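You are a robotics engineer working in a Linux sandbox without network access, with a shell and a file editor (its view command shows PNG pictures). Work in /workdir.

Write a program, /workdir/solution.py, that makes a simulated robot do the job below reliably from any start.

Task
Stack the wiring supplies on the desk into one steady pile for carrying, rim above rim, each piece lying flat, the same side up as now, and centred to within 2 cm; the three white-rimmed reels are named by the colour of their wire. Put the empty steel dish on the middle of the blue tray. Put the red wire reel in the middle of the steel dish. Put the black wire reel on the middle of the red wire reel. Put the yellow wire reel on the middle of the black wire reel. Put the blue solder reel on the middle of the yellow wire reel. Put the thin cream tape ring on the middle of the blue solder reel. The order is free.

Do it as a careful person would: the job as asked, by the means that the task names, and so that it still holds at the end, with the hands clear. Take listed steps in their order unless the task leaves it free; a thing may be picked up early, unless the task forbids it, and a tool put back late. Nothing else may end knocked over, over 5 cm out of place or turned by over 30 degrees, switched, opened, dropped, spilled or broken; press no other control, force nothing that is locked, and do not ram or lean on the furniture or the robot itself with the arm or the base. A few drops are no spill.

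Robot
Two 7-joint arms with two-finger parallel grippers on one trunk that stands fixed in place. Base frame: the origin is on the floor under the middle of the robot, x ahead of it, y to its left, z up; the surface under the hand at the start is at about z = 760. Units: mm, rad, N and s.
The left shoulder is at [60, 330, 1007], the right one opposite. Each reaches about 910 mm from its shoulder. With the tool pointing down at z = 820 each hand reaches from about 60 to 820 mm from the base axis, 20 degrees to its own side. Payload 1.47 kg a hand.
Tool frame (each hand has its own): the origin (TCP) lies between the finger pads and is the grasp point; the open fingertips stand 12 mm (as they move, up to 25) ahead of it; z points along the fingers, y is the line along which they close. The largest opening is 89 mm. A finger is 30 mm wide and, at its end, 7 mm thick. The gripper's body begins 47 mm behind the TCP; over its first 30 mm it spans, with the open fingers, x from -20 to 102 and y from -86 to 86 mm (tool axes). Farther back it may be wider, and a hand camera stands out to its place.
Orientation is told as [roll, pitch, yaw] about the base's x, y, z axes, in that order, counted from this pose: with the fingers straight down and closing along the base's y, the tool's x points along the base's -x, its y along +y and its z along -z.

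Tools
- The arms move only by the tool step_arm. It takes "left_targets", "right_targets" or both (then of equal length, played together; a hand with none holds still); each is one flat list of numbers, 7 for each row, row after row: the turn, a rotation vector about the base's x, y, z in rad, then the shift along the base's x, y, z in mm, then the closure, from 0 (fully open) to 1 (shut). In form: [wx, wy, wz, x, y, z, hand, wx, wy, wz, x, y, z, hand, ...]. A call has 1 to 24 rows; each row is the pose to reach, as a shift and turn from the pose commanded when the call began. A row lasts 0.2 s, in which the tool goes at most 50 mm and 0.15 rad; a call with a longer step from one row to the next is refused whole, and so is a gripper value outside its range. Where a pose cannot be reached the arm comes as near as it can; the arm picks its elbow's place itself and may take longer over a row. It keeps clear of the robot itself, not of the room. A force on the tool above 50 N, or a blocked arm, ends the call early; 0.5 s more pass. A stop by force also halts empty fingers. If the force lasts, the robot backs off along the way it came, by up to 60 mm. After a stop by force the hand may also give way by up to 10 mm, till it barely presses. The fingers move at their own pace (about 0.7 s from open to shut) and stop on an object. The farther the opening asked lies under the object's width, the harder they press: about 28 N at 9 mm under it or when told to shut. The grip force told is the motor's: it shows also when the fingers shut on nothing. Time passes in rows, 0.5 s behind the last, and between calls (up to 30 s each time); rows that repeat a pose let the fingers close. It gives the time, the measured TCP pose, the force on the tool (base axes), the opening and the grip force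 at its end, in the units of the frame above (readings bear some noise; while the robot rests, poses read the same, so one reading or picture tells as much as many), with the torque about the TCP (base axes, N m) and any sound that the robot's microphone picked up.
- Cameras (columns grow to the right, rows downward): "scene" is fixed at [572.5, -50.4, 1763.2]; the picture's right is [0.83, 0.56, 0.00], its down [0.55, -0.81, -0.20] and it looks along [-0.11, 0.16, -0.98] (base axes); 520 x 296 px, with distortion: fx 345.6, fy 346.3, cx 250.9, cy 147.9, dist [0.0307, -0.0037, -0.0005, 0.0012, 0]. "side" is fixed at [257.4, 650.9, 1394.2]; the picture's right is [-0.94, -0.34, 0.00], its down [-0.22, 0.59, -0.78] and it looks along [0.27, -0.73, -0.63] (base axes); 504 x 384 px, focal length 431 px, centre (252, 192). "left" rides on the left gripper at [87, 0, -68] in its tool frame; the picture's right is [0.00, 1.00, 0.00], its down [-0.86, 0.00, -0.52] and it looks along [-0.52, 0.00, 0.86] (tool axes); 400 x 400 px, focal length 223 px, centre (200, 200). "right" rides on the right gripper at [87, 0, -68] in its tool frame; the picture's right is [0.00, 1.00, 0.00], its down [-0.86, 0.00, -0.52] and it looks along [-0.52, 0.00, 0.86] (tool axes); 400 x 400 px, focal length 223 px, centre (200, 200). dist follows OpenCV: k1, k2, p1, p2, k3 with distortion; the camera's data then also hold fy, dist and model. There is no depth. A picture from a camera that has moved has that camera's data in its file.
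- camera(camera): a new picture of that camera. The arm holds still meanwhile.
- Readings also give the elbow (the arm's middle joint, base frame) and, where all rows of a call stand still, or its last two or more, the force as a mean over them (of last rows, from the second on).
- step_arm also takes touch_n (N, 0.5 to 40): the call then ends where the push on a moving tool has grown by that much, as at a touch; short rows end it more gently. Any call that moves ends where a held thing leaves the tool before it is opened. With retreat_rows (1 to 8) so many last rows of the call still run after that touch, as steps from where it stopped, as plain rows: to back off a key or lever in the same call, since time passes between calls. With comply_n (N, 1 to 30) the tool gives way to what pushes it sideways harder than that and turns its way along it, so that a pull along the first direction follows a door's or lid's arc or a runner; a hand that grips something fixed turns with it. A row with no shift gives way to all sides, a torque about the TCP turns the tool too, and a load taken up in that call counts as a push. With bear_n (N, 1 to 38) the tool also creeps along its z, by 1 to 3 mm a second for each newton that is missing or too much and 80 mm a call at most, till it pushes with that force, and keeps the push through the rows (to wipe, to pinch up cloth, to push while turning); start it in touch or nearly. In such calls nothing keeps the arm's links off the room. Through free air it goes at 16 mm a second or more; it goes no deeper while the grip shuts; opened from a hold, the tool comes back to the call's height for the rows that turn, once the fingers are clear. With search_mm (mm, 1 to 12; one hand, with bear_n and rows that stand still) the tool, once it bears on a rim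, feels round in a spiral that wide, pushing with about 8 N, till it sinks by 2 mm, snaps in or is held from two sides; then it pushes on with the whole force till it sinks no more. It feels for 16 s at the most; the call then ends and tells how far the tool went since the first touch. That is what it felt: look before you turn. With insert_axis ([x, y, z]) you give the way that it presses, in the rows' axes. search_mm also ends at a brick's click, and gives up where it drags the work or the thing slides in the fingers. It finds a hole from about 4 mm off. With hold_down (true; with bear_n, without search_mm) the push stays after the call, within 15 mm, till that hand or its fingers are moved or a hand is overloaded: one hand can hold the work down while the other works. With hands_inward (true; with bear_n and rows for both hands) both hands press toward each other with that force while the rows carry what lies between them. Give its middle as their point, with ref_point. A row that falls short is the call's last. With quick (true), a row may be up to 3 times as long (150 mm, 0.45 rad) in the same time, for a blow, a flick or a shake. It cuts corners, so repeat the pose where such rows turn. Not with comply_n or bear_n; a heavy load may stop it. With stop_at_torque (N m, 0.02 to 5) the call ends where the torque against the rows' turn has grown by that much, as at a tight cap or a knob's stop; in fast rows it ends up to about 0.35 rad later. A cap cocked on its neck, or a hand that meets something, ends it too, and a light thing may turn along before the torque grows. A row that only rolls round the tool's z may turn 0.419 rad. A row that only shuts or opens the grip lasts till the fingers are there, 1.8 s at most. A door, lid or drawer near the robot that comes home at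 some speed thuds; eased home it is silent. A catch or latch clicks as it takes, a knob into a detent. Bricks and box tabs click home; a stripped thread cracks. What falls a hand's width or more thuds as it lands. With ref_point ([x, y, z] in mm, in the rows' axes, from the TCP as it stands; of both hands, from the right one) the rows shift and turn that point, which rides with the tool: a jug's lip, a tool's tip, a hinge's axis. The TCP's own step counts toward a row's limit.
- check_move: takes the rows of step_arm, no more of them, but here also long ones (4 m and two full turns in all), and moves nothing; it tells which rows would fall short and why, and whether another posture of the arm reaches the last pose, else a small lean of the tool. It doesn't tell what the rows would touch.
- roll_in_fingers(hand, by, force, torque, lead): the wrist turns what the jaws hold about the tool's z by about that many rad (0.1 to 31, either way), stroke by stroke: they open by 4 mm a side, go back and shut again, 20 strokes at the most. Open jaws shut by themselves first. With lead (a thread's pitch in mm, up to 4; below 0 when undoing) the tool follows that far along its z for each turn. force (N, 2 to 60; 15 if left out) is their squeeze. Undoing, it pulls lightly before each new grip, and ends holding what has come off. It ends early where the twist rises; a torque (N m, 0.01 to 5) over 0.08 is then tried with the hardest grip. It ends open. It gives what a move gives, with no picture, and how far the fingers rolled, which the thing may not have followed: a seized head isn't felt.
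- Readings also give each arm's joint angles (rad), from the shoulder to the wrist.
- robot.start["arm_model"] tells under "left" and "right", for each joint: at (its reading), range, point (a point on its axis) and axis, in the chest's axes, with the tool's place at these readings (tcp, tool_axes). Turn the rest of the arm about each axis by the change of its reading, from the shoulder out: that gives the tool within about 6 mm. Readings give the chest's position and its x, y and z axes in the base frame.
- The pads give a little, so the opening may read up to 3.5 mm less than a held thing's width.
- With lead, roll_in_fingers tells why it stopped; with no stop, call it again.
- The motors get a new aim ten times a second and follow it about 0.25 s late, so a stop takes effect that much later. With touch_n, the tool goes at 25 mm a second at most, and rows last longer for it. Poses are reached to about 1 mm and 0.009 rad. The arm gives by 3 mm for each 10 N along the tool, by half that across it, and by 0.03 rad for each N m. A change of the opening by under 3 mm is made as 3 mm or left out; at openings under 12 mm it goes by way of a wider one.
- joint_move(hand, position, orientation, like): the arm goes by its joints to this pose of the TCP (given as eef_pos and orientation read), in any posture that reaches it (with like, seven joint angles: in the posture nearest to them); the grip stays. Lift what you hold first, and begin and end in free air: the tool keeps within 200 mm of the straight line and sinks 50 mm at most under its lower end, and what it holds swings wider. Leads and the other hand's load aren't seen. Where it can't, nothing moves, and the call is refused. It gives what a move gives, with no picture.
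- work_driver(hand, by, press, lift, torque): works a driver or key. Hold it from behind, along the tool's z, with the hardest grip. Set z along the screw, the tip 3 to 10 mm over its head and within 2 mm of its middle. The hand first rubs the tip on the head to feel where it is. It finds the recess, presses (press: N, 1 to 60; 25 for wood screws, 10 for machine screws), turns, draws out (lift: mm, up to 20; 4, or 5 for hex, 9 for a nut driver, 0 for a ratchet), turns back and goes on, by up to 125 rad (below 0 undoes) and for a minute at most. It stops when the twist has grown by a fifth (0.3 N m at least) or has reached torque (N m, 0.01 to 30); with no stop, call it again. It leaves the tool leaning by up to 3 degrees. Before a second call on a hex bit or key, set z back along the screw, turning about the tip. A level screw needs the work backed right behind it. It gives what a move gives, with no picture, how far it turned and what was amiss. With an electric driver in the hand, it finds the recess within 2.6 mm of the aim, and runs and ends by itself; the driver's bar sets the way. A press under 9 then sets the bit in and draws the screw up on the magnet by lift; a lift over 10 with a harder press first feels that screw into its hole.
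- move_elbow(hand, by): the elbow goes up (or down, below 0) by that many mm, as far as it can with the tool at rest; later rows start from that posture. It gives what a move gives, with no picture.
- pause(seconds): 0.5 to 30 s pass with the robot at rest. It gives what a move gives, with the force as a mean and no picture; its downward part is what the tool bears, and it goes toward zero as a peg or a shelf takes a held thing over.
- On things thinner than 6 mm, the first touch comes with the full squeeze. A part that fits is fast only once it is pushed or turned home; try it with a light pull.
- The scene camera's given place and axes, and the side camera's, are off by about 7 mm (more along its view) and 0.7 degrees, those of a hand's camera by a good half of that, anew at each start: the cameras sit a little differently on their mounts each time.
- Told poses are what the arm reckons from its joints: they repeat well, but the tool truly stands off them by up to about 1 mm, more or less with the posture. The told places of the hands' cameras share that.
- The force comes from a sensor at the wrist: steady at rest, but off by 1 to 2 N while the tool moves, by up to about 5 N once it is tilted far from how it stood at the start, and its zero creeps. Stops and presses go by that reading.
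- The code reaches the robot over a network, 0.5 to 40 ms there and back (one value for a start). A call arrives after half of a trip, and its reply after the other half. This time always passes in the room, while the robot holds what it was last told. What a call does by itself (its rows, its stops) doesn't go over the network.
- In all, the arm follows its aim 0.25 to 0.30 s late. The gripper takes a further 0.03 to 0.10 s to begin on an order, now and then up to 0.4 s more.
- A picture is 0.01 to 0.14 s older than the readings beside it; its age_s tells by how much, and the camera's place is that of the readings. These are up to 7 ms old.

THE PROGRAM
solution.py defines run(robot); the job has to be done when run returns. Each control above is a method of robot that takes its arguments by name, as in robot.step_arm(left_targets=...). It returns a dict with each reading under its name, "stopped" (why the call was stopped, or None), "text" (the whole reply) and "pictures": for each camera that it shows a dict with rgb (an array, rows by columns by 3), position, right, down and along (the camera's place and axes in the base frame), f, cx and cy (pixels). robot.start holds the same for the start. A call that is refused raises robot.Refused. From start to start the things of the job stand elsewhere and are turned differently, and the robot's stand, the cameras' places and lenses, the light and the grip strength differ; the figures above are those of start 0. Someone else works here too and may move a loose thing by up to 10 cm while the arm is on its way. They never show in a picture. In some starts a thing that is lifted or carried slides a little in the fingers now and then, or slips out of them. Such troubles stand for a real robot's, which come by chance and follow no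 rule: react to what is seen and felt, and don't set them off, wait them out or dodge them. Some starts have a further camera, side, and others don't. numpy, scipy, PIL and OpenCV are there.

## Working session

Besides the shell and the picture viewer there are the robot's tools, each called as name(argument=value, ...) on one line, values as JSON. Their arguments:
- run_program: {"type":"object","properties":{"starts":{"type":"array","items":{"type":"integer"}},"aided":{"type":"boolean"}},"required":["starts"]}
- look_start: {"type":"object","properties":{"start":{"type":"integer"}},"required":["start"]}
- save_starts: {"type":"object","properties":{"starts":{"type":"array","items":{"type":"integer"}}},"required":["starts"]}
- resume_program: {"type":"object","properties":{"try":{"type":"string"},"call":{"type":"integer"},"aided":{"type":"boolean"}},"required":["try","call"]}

Start 0 reads:
clock: 0.0
left_eef_pos: [423.3, 186.8, 1063.2]
left_orientation: [0.0, 0.0, 0.0]
left_contact_force: [0.0, 0.0, 0.0]
left_torque: [0.0, 0.0, 0.0]
left_width: 88.8
left_grip_force: 0.1
left_joint angles: [0.675, -0.311, -0.255, 2.07, -0.079, 1.374, -2.693]
left_elbow: [36.1, 366.1, 1301.0]
right_eef_pos: [504.0, -232.9, 969.8]
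right_orientation: [0.0, 0.0, 0.002]
right_contact_force: [0.0, 0.0, 0.0]
right_torque: [0.0, 0.0, 0.0]
right_width: 88.8
right_grip_force: 0.0
right_joint angles: [1.51, -0.166, -1.239, 2.087, -0.175, 1.115, -2.791]
right_elbow: [108.1, -364.1, 1298.9]
chest position: [-0.1, 0.0, 1007.0]
chest axes: [[1.0, 0.0004, 0.0], [-0.0004, 1.0, 0.0], [0.0, 0.0, 1.0]]
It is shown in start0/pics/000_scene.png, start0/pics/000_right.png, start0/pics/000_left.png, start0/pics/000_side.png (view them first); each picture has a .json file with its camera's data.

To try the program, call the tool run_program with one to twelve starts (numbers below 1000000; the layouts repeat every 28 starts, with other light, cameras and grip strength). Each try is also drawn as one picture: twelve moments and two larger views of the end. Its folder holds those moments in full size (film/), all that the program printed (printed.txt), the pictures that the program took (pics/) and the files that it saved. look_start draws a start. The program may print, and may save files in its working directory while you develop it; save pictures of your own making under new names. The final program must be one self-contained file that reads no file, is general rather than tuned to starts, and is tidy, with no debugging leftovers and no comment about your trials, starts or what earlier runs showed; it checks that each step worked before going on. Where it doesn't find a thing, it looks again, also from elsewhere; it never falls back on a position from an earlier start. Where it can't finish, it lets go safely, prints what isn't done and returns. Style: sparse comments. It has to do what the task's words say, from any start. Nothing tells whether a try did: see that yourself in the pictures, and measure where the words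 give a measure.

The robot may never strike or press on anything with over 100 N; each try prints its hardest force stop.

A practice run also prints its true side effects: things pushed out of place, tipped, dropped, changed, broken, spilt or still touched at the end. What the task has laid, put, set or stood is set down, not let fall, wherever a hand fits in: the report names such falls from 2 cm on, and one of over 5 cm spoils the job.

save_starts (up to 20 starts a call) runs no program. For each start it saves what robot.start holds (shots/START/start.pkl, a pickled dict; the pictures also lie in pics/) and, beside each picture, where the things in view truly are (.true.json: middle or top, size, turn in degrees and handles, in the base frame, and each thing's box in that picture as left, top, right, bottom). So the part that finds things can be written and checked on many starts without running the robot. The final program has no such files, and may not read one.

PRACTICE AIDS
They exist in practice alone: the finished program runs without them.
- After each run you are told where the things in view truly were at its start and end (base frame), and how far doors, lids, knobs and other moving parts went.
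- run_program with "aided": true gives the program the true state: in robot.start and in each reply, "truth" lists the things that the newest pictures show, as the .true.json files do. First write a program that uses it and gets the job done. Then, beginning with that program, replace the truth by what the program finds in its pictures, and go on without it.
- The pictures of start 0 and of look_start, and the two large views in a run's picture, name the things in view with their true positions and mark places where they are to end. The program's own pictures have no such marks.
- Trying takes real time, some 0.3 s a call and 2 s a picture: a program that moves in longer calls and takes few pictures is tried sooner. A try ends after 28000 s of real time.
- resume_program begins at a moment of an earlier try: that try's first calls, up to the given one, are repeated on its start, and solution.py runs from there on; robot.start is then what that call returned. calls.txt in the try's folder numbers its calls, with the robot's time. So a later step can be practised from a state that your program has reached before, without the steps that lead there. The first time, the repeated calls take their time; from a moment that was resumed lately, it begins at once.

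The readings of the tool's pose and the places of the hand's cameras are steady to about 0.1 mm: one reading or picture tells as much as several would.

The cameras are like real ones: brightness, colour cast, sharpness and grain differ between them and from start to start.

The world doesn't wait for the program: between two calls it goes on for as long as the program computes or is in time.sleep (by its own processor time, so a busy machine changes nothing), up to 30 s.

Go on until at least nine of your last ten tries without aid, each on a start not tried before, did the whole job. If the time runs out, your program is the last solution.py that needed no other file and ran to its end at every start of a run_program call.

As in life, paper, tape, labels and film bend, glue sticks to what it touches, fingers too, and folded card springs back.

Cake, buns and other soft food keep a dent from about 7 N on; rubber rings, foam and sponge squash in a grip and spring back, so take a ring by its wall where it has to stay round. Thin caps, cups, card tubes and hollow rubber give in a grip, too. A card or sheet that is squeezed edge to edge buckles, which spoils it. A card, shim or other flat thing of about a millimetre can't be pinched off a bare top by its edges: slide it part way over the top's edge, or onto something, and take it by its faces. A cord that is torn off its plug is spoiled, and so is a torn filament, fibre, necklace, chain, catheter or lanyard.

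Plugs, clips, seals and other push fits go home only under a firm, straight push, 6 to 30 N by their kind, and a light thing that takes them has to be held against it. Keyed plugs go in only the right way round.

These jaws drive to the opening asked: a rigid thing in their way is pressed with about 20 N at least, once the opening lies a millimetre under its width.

```bash
cd /workdir; ls -laR . | head -50; cat start0/pics/*.json; nproc; python3 -c "import cv2, numpy, scipy; print(cv2.__version__, numpy.__version__, scipy.__version__)"
```

```text
.:
total 16
drwxr-xr-x  4 agent agent 4096 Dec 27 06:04 .
drwxr-xr-x 22 root  root  4096 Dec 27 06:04 ..
drwxr-xr-x  2 agent agent 4096 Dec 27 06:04 pics
drwxr-xr-x  3 agent agent 4096 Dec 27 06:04 start0

./pics:
total 8
drwxr-xr-x 2 agent agent 4096 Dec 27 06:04 .
drwxr-xr-x 4 agent agent 4096 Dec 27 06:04 ..

./start0:
total 12
drwxr-xr-x 3 agent agent 4096 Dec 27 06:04 .
drwxr-xr-x 4 agent agent 4096 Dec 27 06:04 ..
drwxr-xr-x 2 agent agent 4096 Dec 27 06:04 pics

./start0/pics:
total 1084
drwxr-xr-x 2 agent agent   4096 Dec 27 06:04 .
drwxr-xr-x 3 agent agent   4096 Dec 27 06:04 ..
-rw-r--r-- 1 agent agent    192 Jan  1  1970 000_left.json
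-rw-r--r-- 1 agent agent 247010 Jan  1  1970 000_left.png
-rw-r--r-- 1 agent agent    195 Jan  1  1970 000_right.json
-rw-r--r-- 1 agent agent 251740 Jan  1  1970 000_right.png
-rw-r--r-- 1 agent agent    273 Jan  1  1970 000_scene.json
-rw-r--r-- 1 agent agent 256913 Jan  1  1970 000_scene.png
-rw-r--r-- 1 agent agent    197 Jan  1  1970 000_side.json
-rw-r--r-- 1 agent agent 322340 Jan  1  1970 000_side.png
{"position": [337.4, 185.5, 1130.9], "right": [-0.0008, 1.0, 0.0001], "down": [0.8555, 0.0007, 0.5178], "along": [0.5178, 0.0004, -0.8555], "f": 222.9, "cx": 200.0, "cy": 200.0, "age_s": 0.04}{"position": [417.3, -233.5, 1038.4], "right": [-0.0017, 1.0, -0.0002], "down": [0.8553, 0.0015, 0.5182], "along": [0.5182, 0.0008, -0.8553], "f": 222.9, "cx": 200.0, "cy": 200.0, "age_s": 0.034}{"position": [572.5, -50.4, 1763.2], "right": [0.8284, 0.5602, 0.0], "down": [0.5491, -0.812, -0.1977], "along": [-0.1108, 0.1638, -0.9803], "f": 345.6, "cx": 250.9, "cy": 147.9, "fy": 346.3, "dist": [0.0307, -0.0037, -0.0005, 0.0012, 0], "model": "radial", "age_s": 0.051}{"position": [257.4, 650.9, 1394.2], "right": [-0.9387, -0.3448, 0.0], "down": [-0.2173, 0.5916, -0.7764], "along": [0.2677, -0.7288, -0.6302], "f": 430.9, "cx": 252.0, "cy": 192.0, "age_s": 0.025}2
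4.12.0 2.3.5 1.16.1
```

View /workdir/start0/pics/000_scene.png

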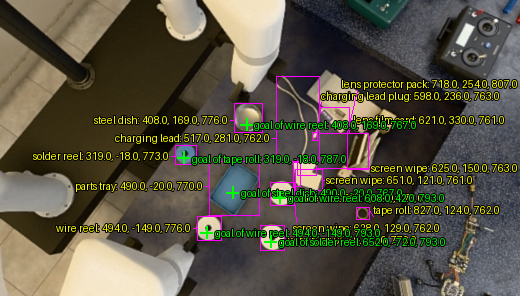

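View /workdir/start0/pics/000_side.png

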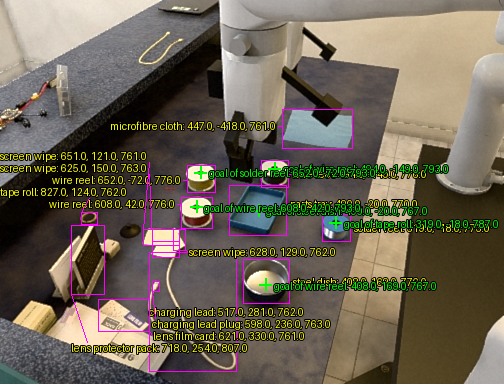

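View /workdir/start0/pics/000_left.png

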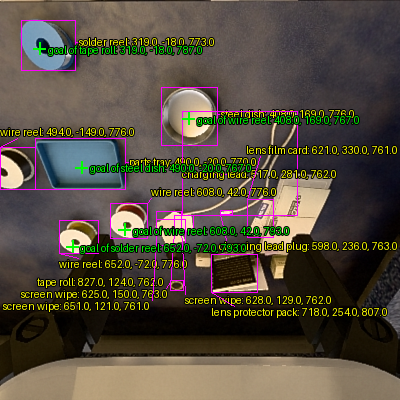

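View /workdir/start0/pics/000_right.png

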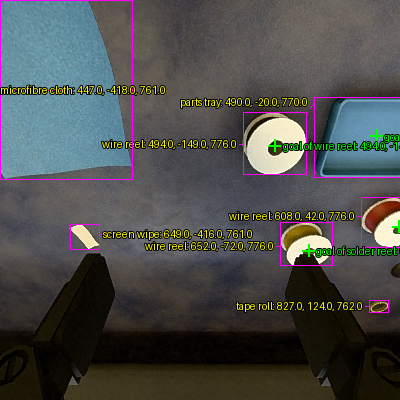

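save_starts(starts=[0,1,2,3,4,5,6,7,8,9,10,11,12,13,14,15,16,17,18,19])

```text
shots/0: start.pkl, pics/000_scene.true.json, pics/000_right.true.json, pics/000_left.true.json, pics/000_side.true.json
shots/1: start.pkl, pics/000_scene.true.json, pics/000_right.true.json, pics/000_left.true.json, pics/000_side.true.json
shots/2: start.pkl, pics/000_scene.true.json, pics/000_right.true.json, pics/000_left.true.json, pics/000_side.true.json
shots/3: start.pkl, pics/000_scene.true.json, pics/000_right.true.json, pics/000_left.true.json, pics/000_side.true.json
shots/4: start.pkl, pics/000_scene.true.json, pics/000_right.true.json, pics/000_left.true.json, pics/000_side.true.json
shots/5: start.pkl, pics/000_scene.true.json, pics/000_right.true.json, pics/000_left.true.json, pics/000_side.true.json
shots/6: start.pkl, pics/000_scene.true.json, pics/000_right.true.json, pics/000_left.true.json, pics/000_side.true.json
shots/7: start.pkl, pics/000_scene.true.json, pics/000_right.true.json, pics/000_left.true.json, pics/000_side.true.json
shots/8: start.pkl, pics/000_scene.true.json, pics/000_right.true.json, pics/000_left.true.json, pics/000_side.true.json
shots/9: start.pkl, pics/000_scene.true.json, pics/000_right.true.json, pics/000_left.true.json, pics/000_side.true.json
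shots/10: start.pkl, pics/000_scene.true.json, pics/000_right.true.json, pics/000_left.true.json, pics/000_side.true.json
shots/11: start.pkl, pics/000_scene.true.json, pics/000_right.true.json, pics/000_left.true.json, pics/000_side.true.json
shots/12: start.pkl, pics/000_scene.true.json, pics/000_right.true.json, pics/000_left.true.json, pics/000_side.true.json
shots/13: start.pkl, pics/000_scene.true.json, pics/000_right.true.json, pics/000_left.true.json, pics/000_side.true.json
shots/14: start.pkl, pics/000_scene.true.json, pics/000_right.true.json, pics/000_left.true.json, pics/000_side.true.json
shots/15: start.pkl, pics/000_scene.true.json, pics/000_right.true.json, pics/000_left.true.json, pics/000_side.true.json
shots/16: start.pkl, pics/000_scene.true.json, pics/000_right.true.json, pics/000_left.true.json, pics/000_side.true.json
shots/17: start.pkl, pics/000_scene.true.json, pics/000_right.true.json, pics/000_left.true.json, pics/000_side.true.json
shots/18: start.pkl, pics/000_scene.true.json, pics/000_right.true.json, pics/000_left.true.json, pics/000_side.true.json
shots/19: start.pkl, pics/000_scene.true.json, pics/000_right.true.json, pics/000_left.true.json, pics/000_side.true.json
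```

```bash
cd /workdir; ls -R shots/0; python3 -c "
import json
print(json.dumps(json.load(open('shots/0/pics/000_scene.true.json')))[:5000])
import pickle
s=pickle.load(open('shots/0/start.pkl','rb'))
for k,v in s.items():
    if k=='pictures':
        for c,p in v.items(): print(c,{a:(b if a!='rgb' else b.shape) for a,b in p.items()})
    else: print(k,repr(v))
"
```

```text
shots/0:
pics
start.pkl

shots/0/pics:
000_left.json
000_left.png
000_left.true.json
000_right.json
000_right.png
000_right.true.json
000_scene.json
000_scene.png
000_scene.true.json
000_side.json
000_side.png
000_side.true.json
{"time_s": 0.0, "things": [{"name": "steel dish", "centre": [408.0, 169.0, 776.0], "size": [82.0, 80.0, 32.0], "yaw": -32.0, "tilt": 0, "foot_top_z": [760.0, 792.0], "box": [234, 103, 262, 132]}, {"name": "parts tray", "centre": [490.0, -20.0, 770.0], "size": [130.0, 90.0, 20.0], "yaw": 90.0, "tilt": 0, "foot_top_z": [760.0, 780.0], "box": [209, 161, 259, 215]}, {"name": "wire reel", "centre": [608.0, 42.0, 776.0], "size": [64.0, 64.0, 32.0], "yaw": 145.0, "tilt": 0, "foot_top_z": [760.0, 792.0], "box": [270, 182, 294, 205]}, {"name": "wire reel", "centre": [494.0, -149.0, 776.0], "size": [64.0, 64.0, 32.0], "yaw": 57.0, "tilt": 0, "foot_top_z": [760.0, 792.0], "box": [197, 216, 221, 240]}, {"name": "wire reel", "centre": [652.0, -72.0, 776.0], "size": [64.0, 64.0, 32.0], "yaw": -37.0, "tilt": 0, "foot_top_z": [760.0, 792.0], "box": [260, 225, 284, 250]}, {"name": "solder reel", "centre": [319.0, -18.0, 773.0], "size": [54.0, 54.0, 26.0], "yaw": -108.0, "tilt": 0, "foot_top_z": [760.0, 786.0], "box": [175, 145, 196, 164]}, {"name": "tape roll", "centre": [827.0, 124.0, 762.0], "size": [33.0, 33.0, 5.0], "yaw": 13.0, "tilt": 0, "foot_top_z": [760.0, 765.0], "box": [356, 207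, 369, 219]}, {"name": "microfibre cloth", "centre": [447.0, -418.0, 761.0], "corners": [[352.0, -340.0, 761.0], [371.0, -516.0, 761.0], [548.0, -498.0, 761.0], [529.0, -322.0, 761.0]], "top_z": 762.0, "own_corners": [[548.0, -498.0, 761.0], [529.0, -322.0, 761.0], [352.0, -340.0, 761.0], [371.0, -516.0, 761.0]], "lies_open": 1.0}, {"name": "screen wipe", "centre": [649.0, -416.0, 761.0], "corners": [[624.0, -416.0, 761.0], [633.0, -436.0, 761.0], [675.0, -417.0, 763.0], [666.0, -397.0, 763.0]], "top_z": 763.0, "own_corners": [[675.0, -417.0, 763.0], [666.0, -397.0, 763.0], [624.0, -416.0, 761.0], [633.0, -436.0, 761.0]], "lies_open": 1.0}, {"name": "charging lead", "centre": [517.0, 281.0, 762.0], "corners": [[405.0, 327.0, 762.0], [604.0, 149.0, 763.0], [604.0, 149.0, 763.0], [420.0, 341.0, 762.0]], "top_z": 763.0, "box": [276, 76, 319, 161]}, {"name": "charging lead plug", "centre": [598.0, 236.0, 763.0], "size": [20.0, 8.0, 5.0], "yaw": -82.0, "tilt": 0, "foot_top_z": [760.0, 765.0], "box": [312, 132, 317, 140]}, {"name": "screen wipe", "centre": [625.0, 150.0, 763.0], "corners": [[601.0, 166.0, 767.0], [605.0, 131.0, 771.0], [649.0, 134.0, 762.0], [646.0, 169.0, 762.0]], "top_z": 771.0, "own_corners": [[649.0, 134.0, 762.0], [646.0, 169.0, 762.0], [601.0, 166.0, 767.0], [605.0, 131.0, 771.0]], "lies_open": 1.0, "box": [297, 157, 316, 175]}, {"name": "screen wipe", "centre": [628.0, 129.0, 762.0], "corners": [[590.0, 134.0, 771.0], [636.0, 89.0, 762.0], [668.0, 123.0, 760.0], [620.0, 168.0, 761.0]], "top_z": 771.0, "own_corners": [[668.0, 123.0, 760.0], [620.0, 168.0, 761.0], [590.0, 134.0, 771.0], [636.0, 89.0, 762.0]], "lies_open": 1.0, "box": [293, 162, 300, 186]}, {"name": "screen wipe", "centre": [651.0, 121.0, 761.0], "corners": [[614.0, 134.0, 765.0], [625.0,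 91.0, 763.0], [689.0, 108.0, 761.0], [678.0, 151.0, 760.0]], "top_z": 765.0, "own_corners": [[689.0, 108.0, 761.0], [678.0, 151.0, 760.0], [614.0, 134.0, 765.0], [625.0, 91.0, 763.0]], "lies_open": 1.0, "box": [295, 169, 322, 190]}, {"name": "lens film card", "centre": [621.0, 330.0, 761.0], "size": [62.0, 92.0, 2.0], "yaw": 75.0, "tilt": 0, "foot_top_z": [760.0, 762.0], "box": [319, 107, 349, 133]}, {"name": "lens protector pack", "centre": [718.0, 254.0, 807.0], "size": [88.0, 7.0, 89.0], "yaw": 105.0, "tilt": 0, "foot_top_z": [763.0, 852.0], "box": [347, 133, 368, 169]}]}
stopped None
text 'clock: 0.0\nleft_eef_pos: [423.3, 186.8, 1063.2]\nleft_orientation: [0.0, 0.0, 0.0]\nleft_contact_force: [0.0, 0.0, 0.0]\nleft_torque: [0.0, 0.0, 0.0]\nleft_width: 88.8\nleft_grip_force: 0.1\nleft_joint angles: [0.675, -0.311, -0.255, 2.07, -0.079, 1.374, -2.693]\nleft_elbow: [36.1, 366.1, 1301.0]\nright_eef_pos: [504.0, -232.9, 969.8]\nright_orientation: [0.0, 0.0, 0.002]\nright_contact_force: [0.0, 0.0, 0.0]\nright_torque: [0.0, 0.0, 0.0]\nright_width: 88.8\nright_grip_force: 0.0\nright_joint angles: [1.51, -0.166, -1.239, 2.087, -0.175, 1.115, -2.791]\nright_elbow: [108.1, -364.1, 1298.9]\nchest position: [-0.1, 0.0, 1007.0]\nchest axes: [[1.0, 0.0004, 0.0], [-0.0004, 1.0, 0.0], [0.0, 0.0, 1.0]]'
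clock 0.0
left_eef_pos [423.3, 186.8, 1063.2]
left_orientation [0.0, 0.0, 0.0]
left_contact_force [0.0, 0.0, 0.0]
left_torque [0.0, 0.0, 0.0]
left_width 88.8
left_grip_force 0.1
left_joint angles [0.675, -0.311, -0.255, 2.07, -0.079, 1.374, -2.693]
left_elbow [36.1, 366.1, 1301.0]
right_eef_pos [504.0, -232.9, 969.8]
right_orientation [0.0, 0.0, 0.002]
right_contact_force [0.0, 0.0, 0.0]
right_torque [0.0, 0.0, 0.0]
right_width 88.8
right_grip_force 0.0
right_joint angles [1.51, -0.166, -1.239, 2.087, -0.175, 1.115, -2.791]
right_elbow [108.1, -364.1, 1298.9]
chest position [-0.1, 0.0, 1007.0]
chest axes [[1.0, 0.0004, 0.0], [-0.0004, 1.0, 0.0], [0.0, 0.0, 1.0]]
scene {'position': array([ 572.5,  -50.4, 1763.2]), 'right': array([0.8284, 0.5602, 0.    ]), 'down': array([ 0.5491, -0.812 , -0.1977]), 'along': array([-0.1108,  0.1638, -0.9803]), 'f': 345.6, 'cx': 250.9, 'cy': 147.9, 'fy': 346.3, 'dist': array([ 0.0307, -0.0037, -0.0005,  0.0012,  0.    ]), 'model': 'radial', 'age_s': 0.051, 'rgb': (296, 520, 3)}
right {'position': array([ 417.3, -233.5, 1038.4]), 'right': array([-1.7e-03,  1.0e+00, -2.0e-04]), 'down': array([0.8553, 0.0015, 0.5182]), 'along': array([ 5.182e-01,  8.000e-04, -8.553e-01]), 'f': 222.9, 'cx': 200.0, 'cy': 200.0, 'age_s': 0.034, 'rgb': (400, 400, 3)}
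left {'position': array([ 337.4,  185.5, 1130.9]), 'right': array([-8.e-04,  1.e+00,  1.e-04]), 'down': array([8.555e-01, 7.000e-04, 5.178e-01]), 'along': array([ 5.178e-01,  4.000e-04, -8.555e-01]), 'f': 222.9, 'cx': 200.0, 'cy': 200.0, 'age_s': 0.04, 'rgb': (400, 400, 3)}
side {'position': array([ 257.4,  650.9, 1394.2]), 'right': array([-0.9387, -0.3448,  0.    ]), 'down': array([-0.2173,  0.5916, -0.7764]), 'along': array([ 0.2677, -0.7288, -0.6302]), 'f': 430.9, 'cx': 252.0, 'cy': 192.0, 'age_s': 0.025, 'rgb': (384, 504, 3)}
arm_model {'left': {'at': [0.67614, -0.31119, -0.25499, 2.07066, -0.07924, 1.37357, -2.69287], 'range': [[-3.05433, 3.05433], [-2.02458, 2.05949], [-3.05433, 3.05433], [-0.05236, 3.15905], [-3.05433, 3.05433], [-1.65806, 3.10669], [-3.05433, 3.05433]], 'point': [[60.0, 330.0, 0.0], [60.0, 330.0, 0.0], [-10.0, 386.1, 278.9], [36.0, 366.2, 294.5], [355.0, 219.5, 303.0], [355.0, 219.5, 303.0], [423.5, 186.6, 206.0]], 'axis': [[0.0, 0.0, -1.0], [0.6258, 0.78, 0.0], [0.2388, -0.1916, -0.952], [0.4183, 0.905, -0.0772], [-0.8836, 0.4252, 0.1964], [0.4337, 0.9011, 0.0004], [0.0001, -0.0005, 1.0]], 'slides': [False, False, False, False, False, False, False], 'tcp': [423.4, 186.7, 56.2], 'tool_axes': [[-1.0, -0.0002, 0.0001], [-0.0002, 1.0, 0.0005], [-0.0001, 0.0005, -1.0]]}, 'right': {'at': [1.50936, -0.16581, -1.23849, 2.08689, -0.17453, 1.11457, -2.79061], 'range': [[-3.05433, 3.05433], [-2.02458, 2.05949], [-3.05433, 3.05433], [-0.05236, 3.15905], [-3.05433, 3.05433], [-1.65806, 3.10669], [-3.05433, 3.05433]], 'point': [[60.0, -330.0, 0.0], [60.0, -330.0, 0.0], [57.0, -378.3, 289.0], [107.6, -364.5, 291.8], [432.4, -259.3, 209.7], [432.4, -259.3, 209.7], [503.8, -233.0, 112.7]], 'axis': [[0.0, 0.0, 1.0], [-0.9981, 0.0614, 0.0], [-0.0101, -0.1648, 0.9863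], [-0.2683, 0.9506, 0.1561], [0.8428, 0.3101, -0.4399], [-0.3453, 0.9385, 0.0001], [0.0006, 0.0003, -1.0]], 'slides': [False, False, False, False, False, False, False], 'tcp': [503.9, -233.0, -37.1], 'tool_axes': [[-1.0, -0.0016, -0.0006], [-0.0016, 1.0, 0.0003], [0.0006, 0.0003, -1.0]]}}
```

save_starts(starts=[20,21,22,23,24,25,26,27,28,29,30,31,32,33,34,35,36,37,38,39])

```text
shots/20: start.pkl, pics/000_scene.true.json, pics/000_right.true.json, pics/000_left.true.json, pics/000_side.true.json
shots/21: start.pkl, pics/000_scene.true.json, pics/000_right.true.json, pics/000_left.true.json, pics/000_side.true.json
shots/22: start.pkl, pics/000_scene.true.json, pics/000_right.true.json, pics/000_left.true.json, pics/000_side.true.json
shots/23: start.pkl, pics/000_scene.true.json, pics/000_right.true.json, pics/000_left.true.json, pics/000_side.true.json
shots/24: start.pkl, pics/000_scene.true.json, pics/000_right.true.json, pics/000_left.true.json, pics/000_side.true.json
shots/25: start.pkl, pics/000_scene.true.json, pics/000_right.true.json, pics/000_left.true.json, pics/000_side.true.json
shots/26: start.pkl, pics/000_scene.true.json, pics/000_right.true.json, pics/000_left.true.json, pics/000_side.true.json
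shots/27: start.pkl, pics/000_scene.true.json, pics/000_right.true.json, pics/000_left.true.json, pics/000_side.true.json
shots/28: start.pkl, pics/000_scene.true.json, pics/000_right.true.json, pics/000_left.true.json, pics/000_side.true.json
shots/29: start.pkl, pics/000_scene.true.json, pics/000_right.true.json, pics/000_left.true.json, pics/000_side.true.json
shots/30: start.pkl, pics/000_scene.true.json, pics/000_right.true.json, pics/000_left.true.json, pics/000_side.true.json
shots/31: start.pkl, pics/000_scene.true.json, pics/000_right.true.json, pics/000_left.true.json, pics/000_side.true.json
shots/32: start.pkl, pics/000_scene.true.json, pics/000_right.true.json, pics/000_left.true.json, pics/000_side.true.json
shots/33: start.pkl, pics/000_scene.true.json, pics/000_right.true.json, pics/000_left.true.json, pics/000_side.true.json
shots/34: start.pkl, pics/000_scene.true.json, pics/000_right.true.json, pics/000_left.true.json, pics/000_side.true.json
shots/35: start.pkl, pics/000_scene.true.json, pics/000_right.true.json, pics/000_left.true.json, pics/000_side.true.json
shots/36: start.pkl, pics/000_scene.true.json, pics/000_right.true.json, pics/000_left.true.json, pics/000_side.true.json
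shots/37: start.pkl, pics/000_scene.true.json, pics/000_right.true.json, pics/000_left.true.json, pics/000_side.true.json
shots/38: start.pkl, pics/000_scene.true.json, pics/000_right.true.json, pics/000_left.true.json, pics/000_side.true.json
shots/39: start.pkl, pics/000_scene.true.json, pics/000_right.true.json, pics/000_left.true.json, pics/000_side.true.json
```

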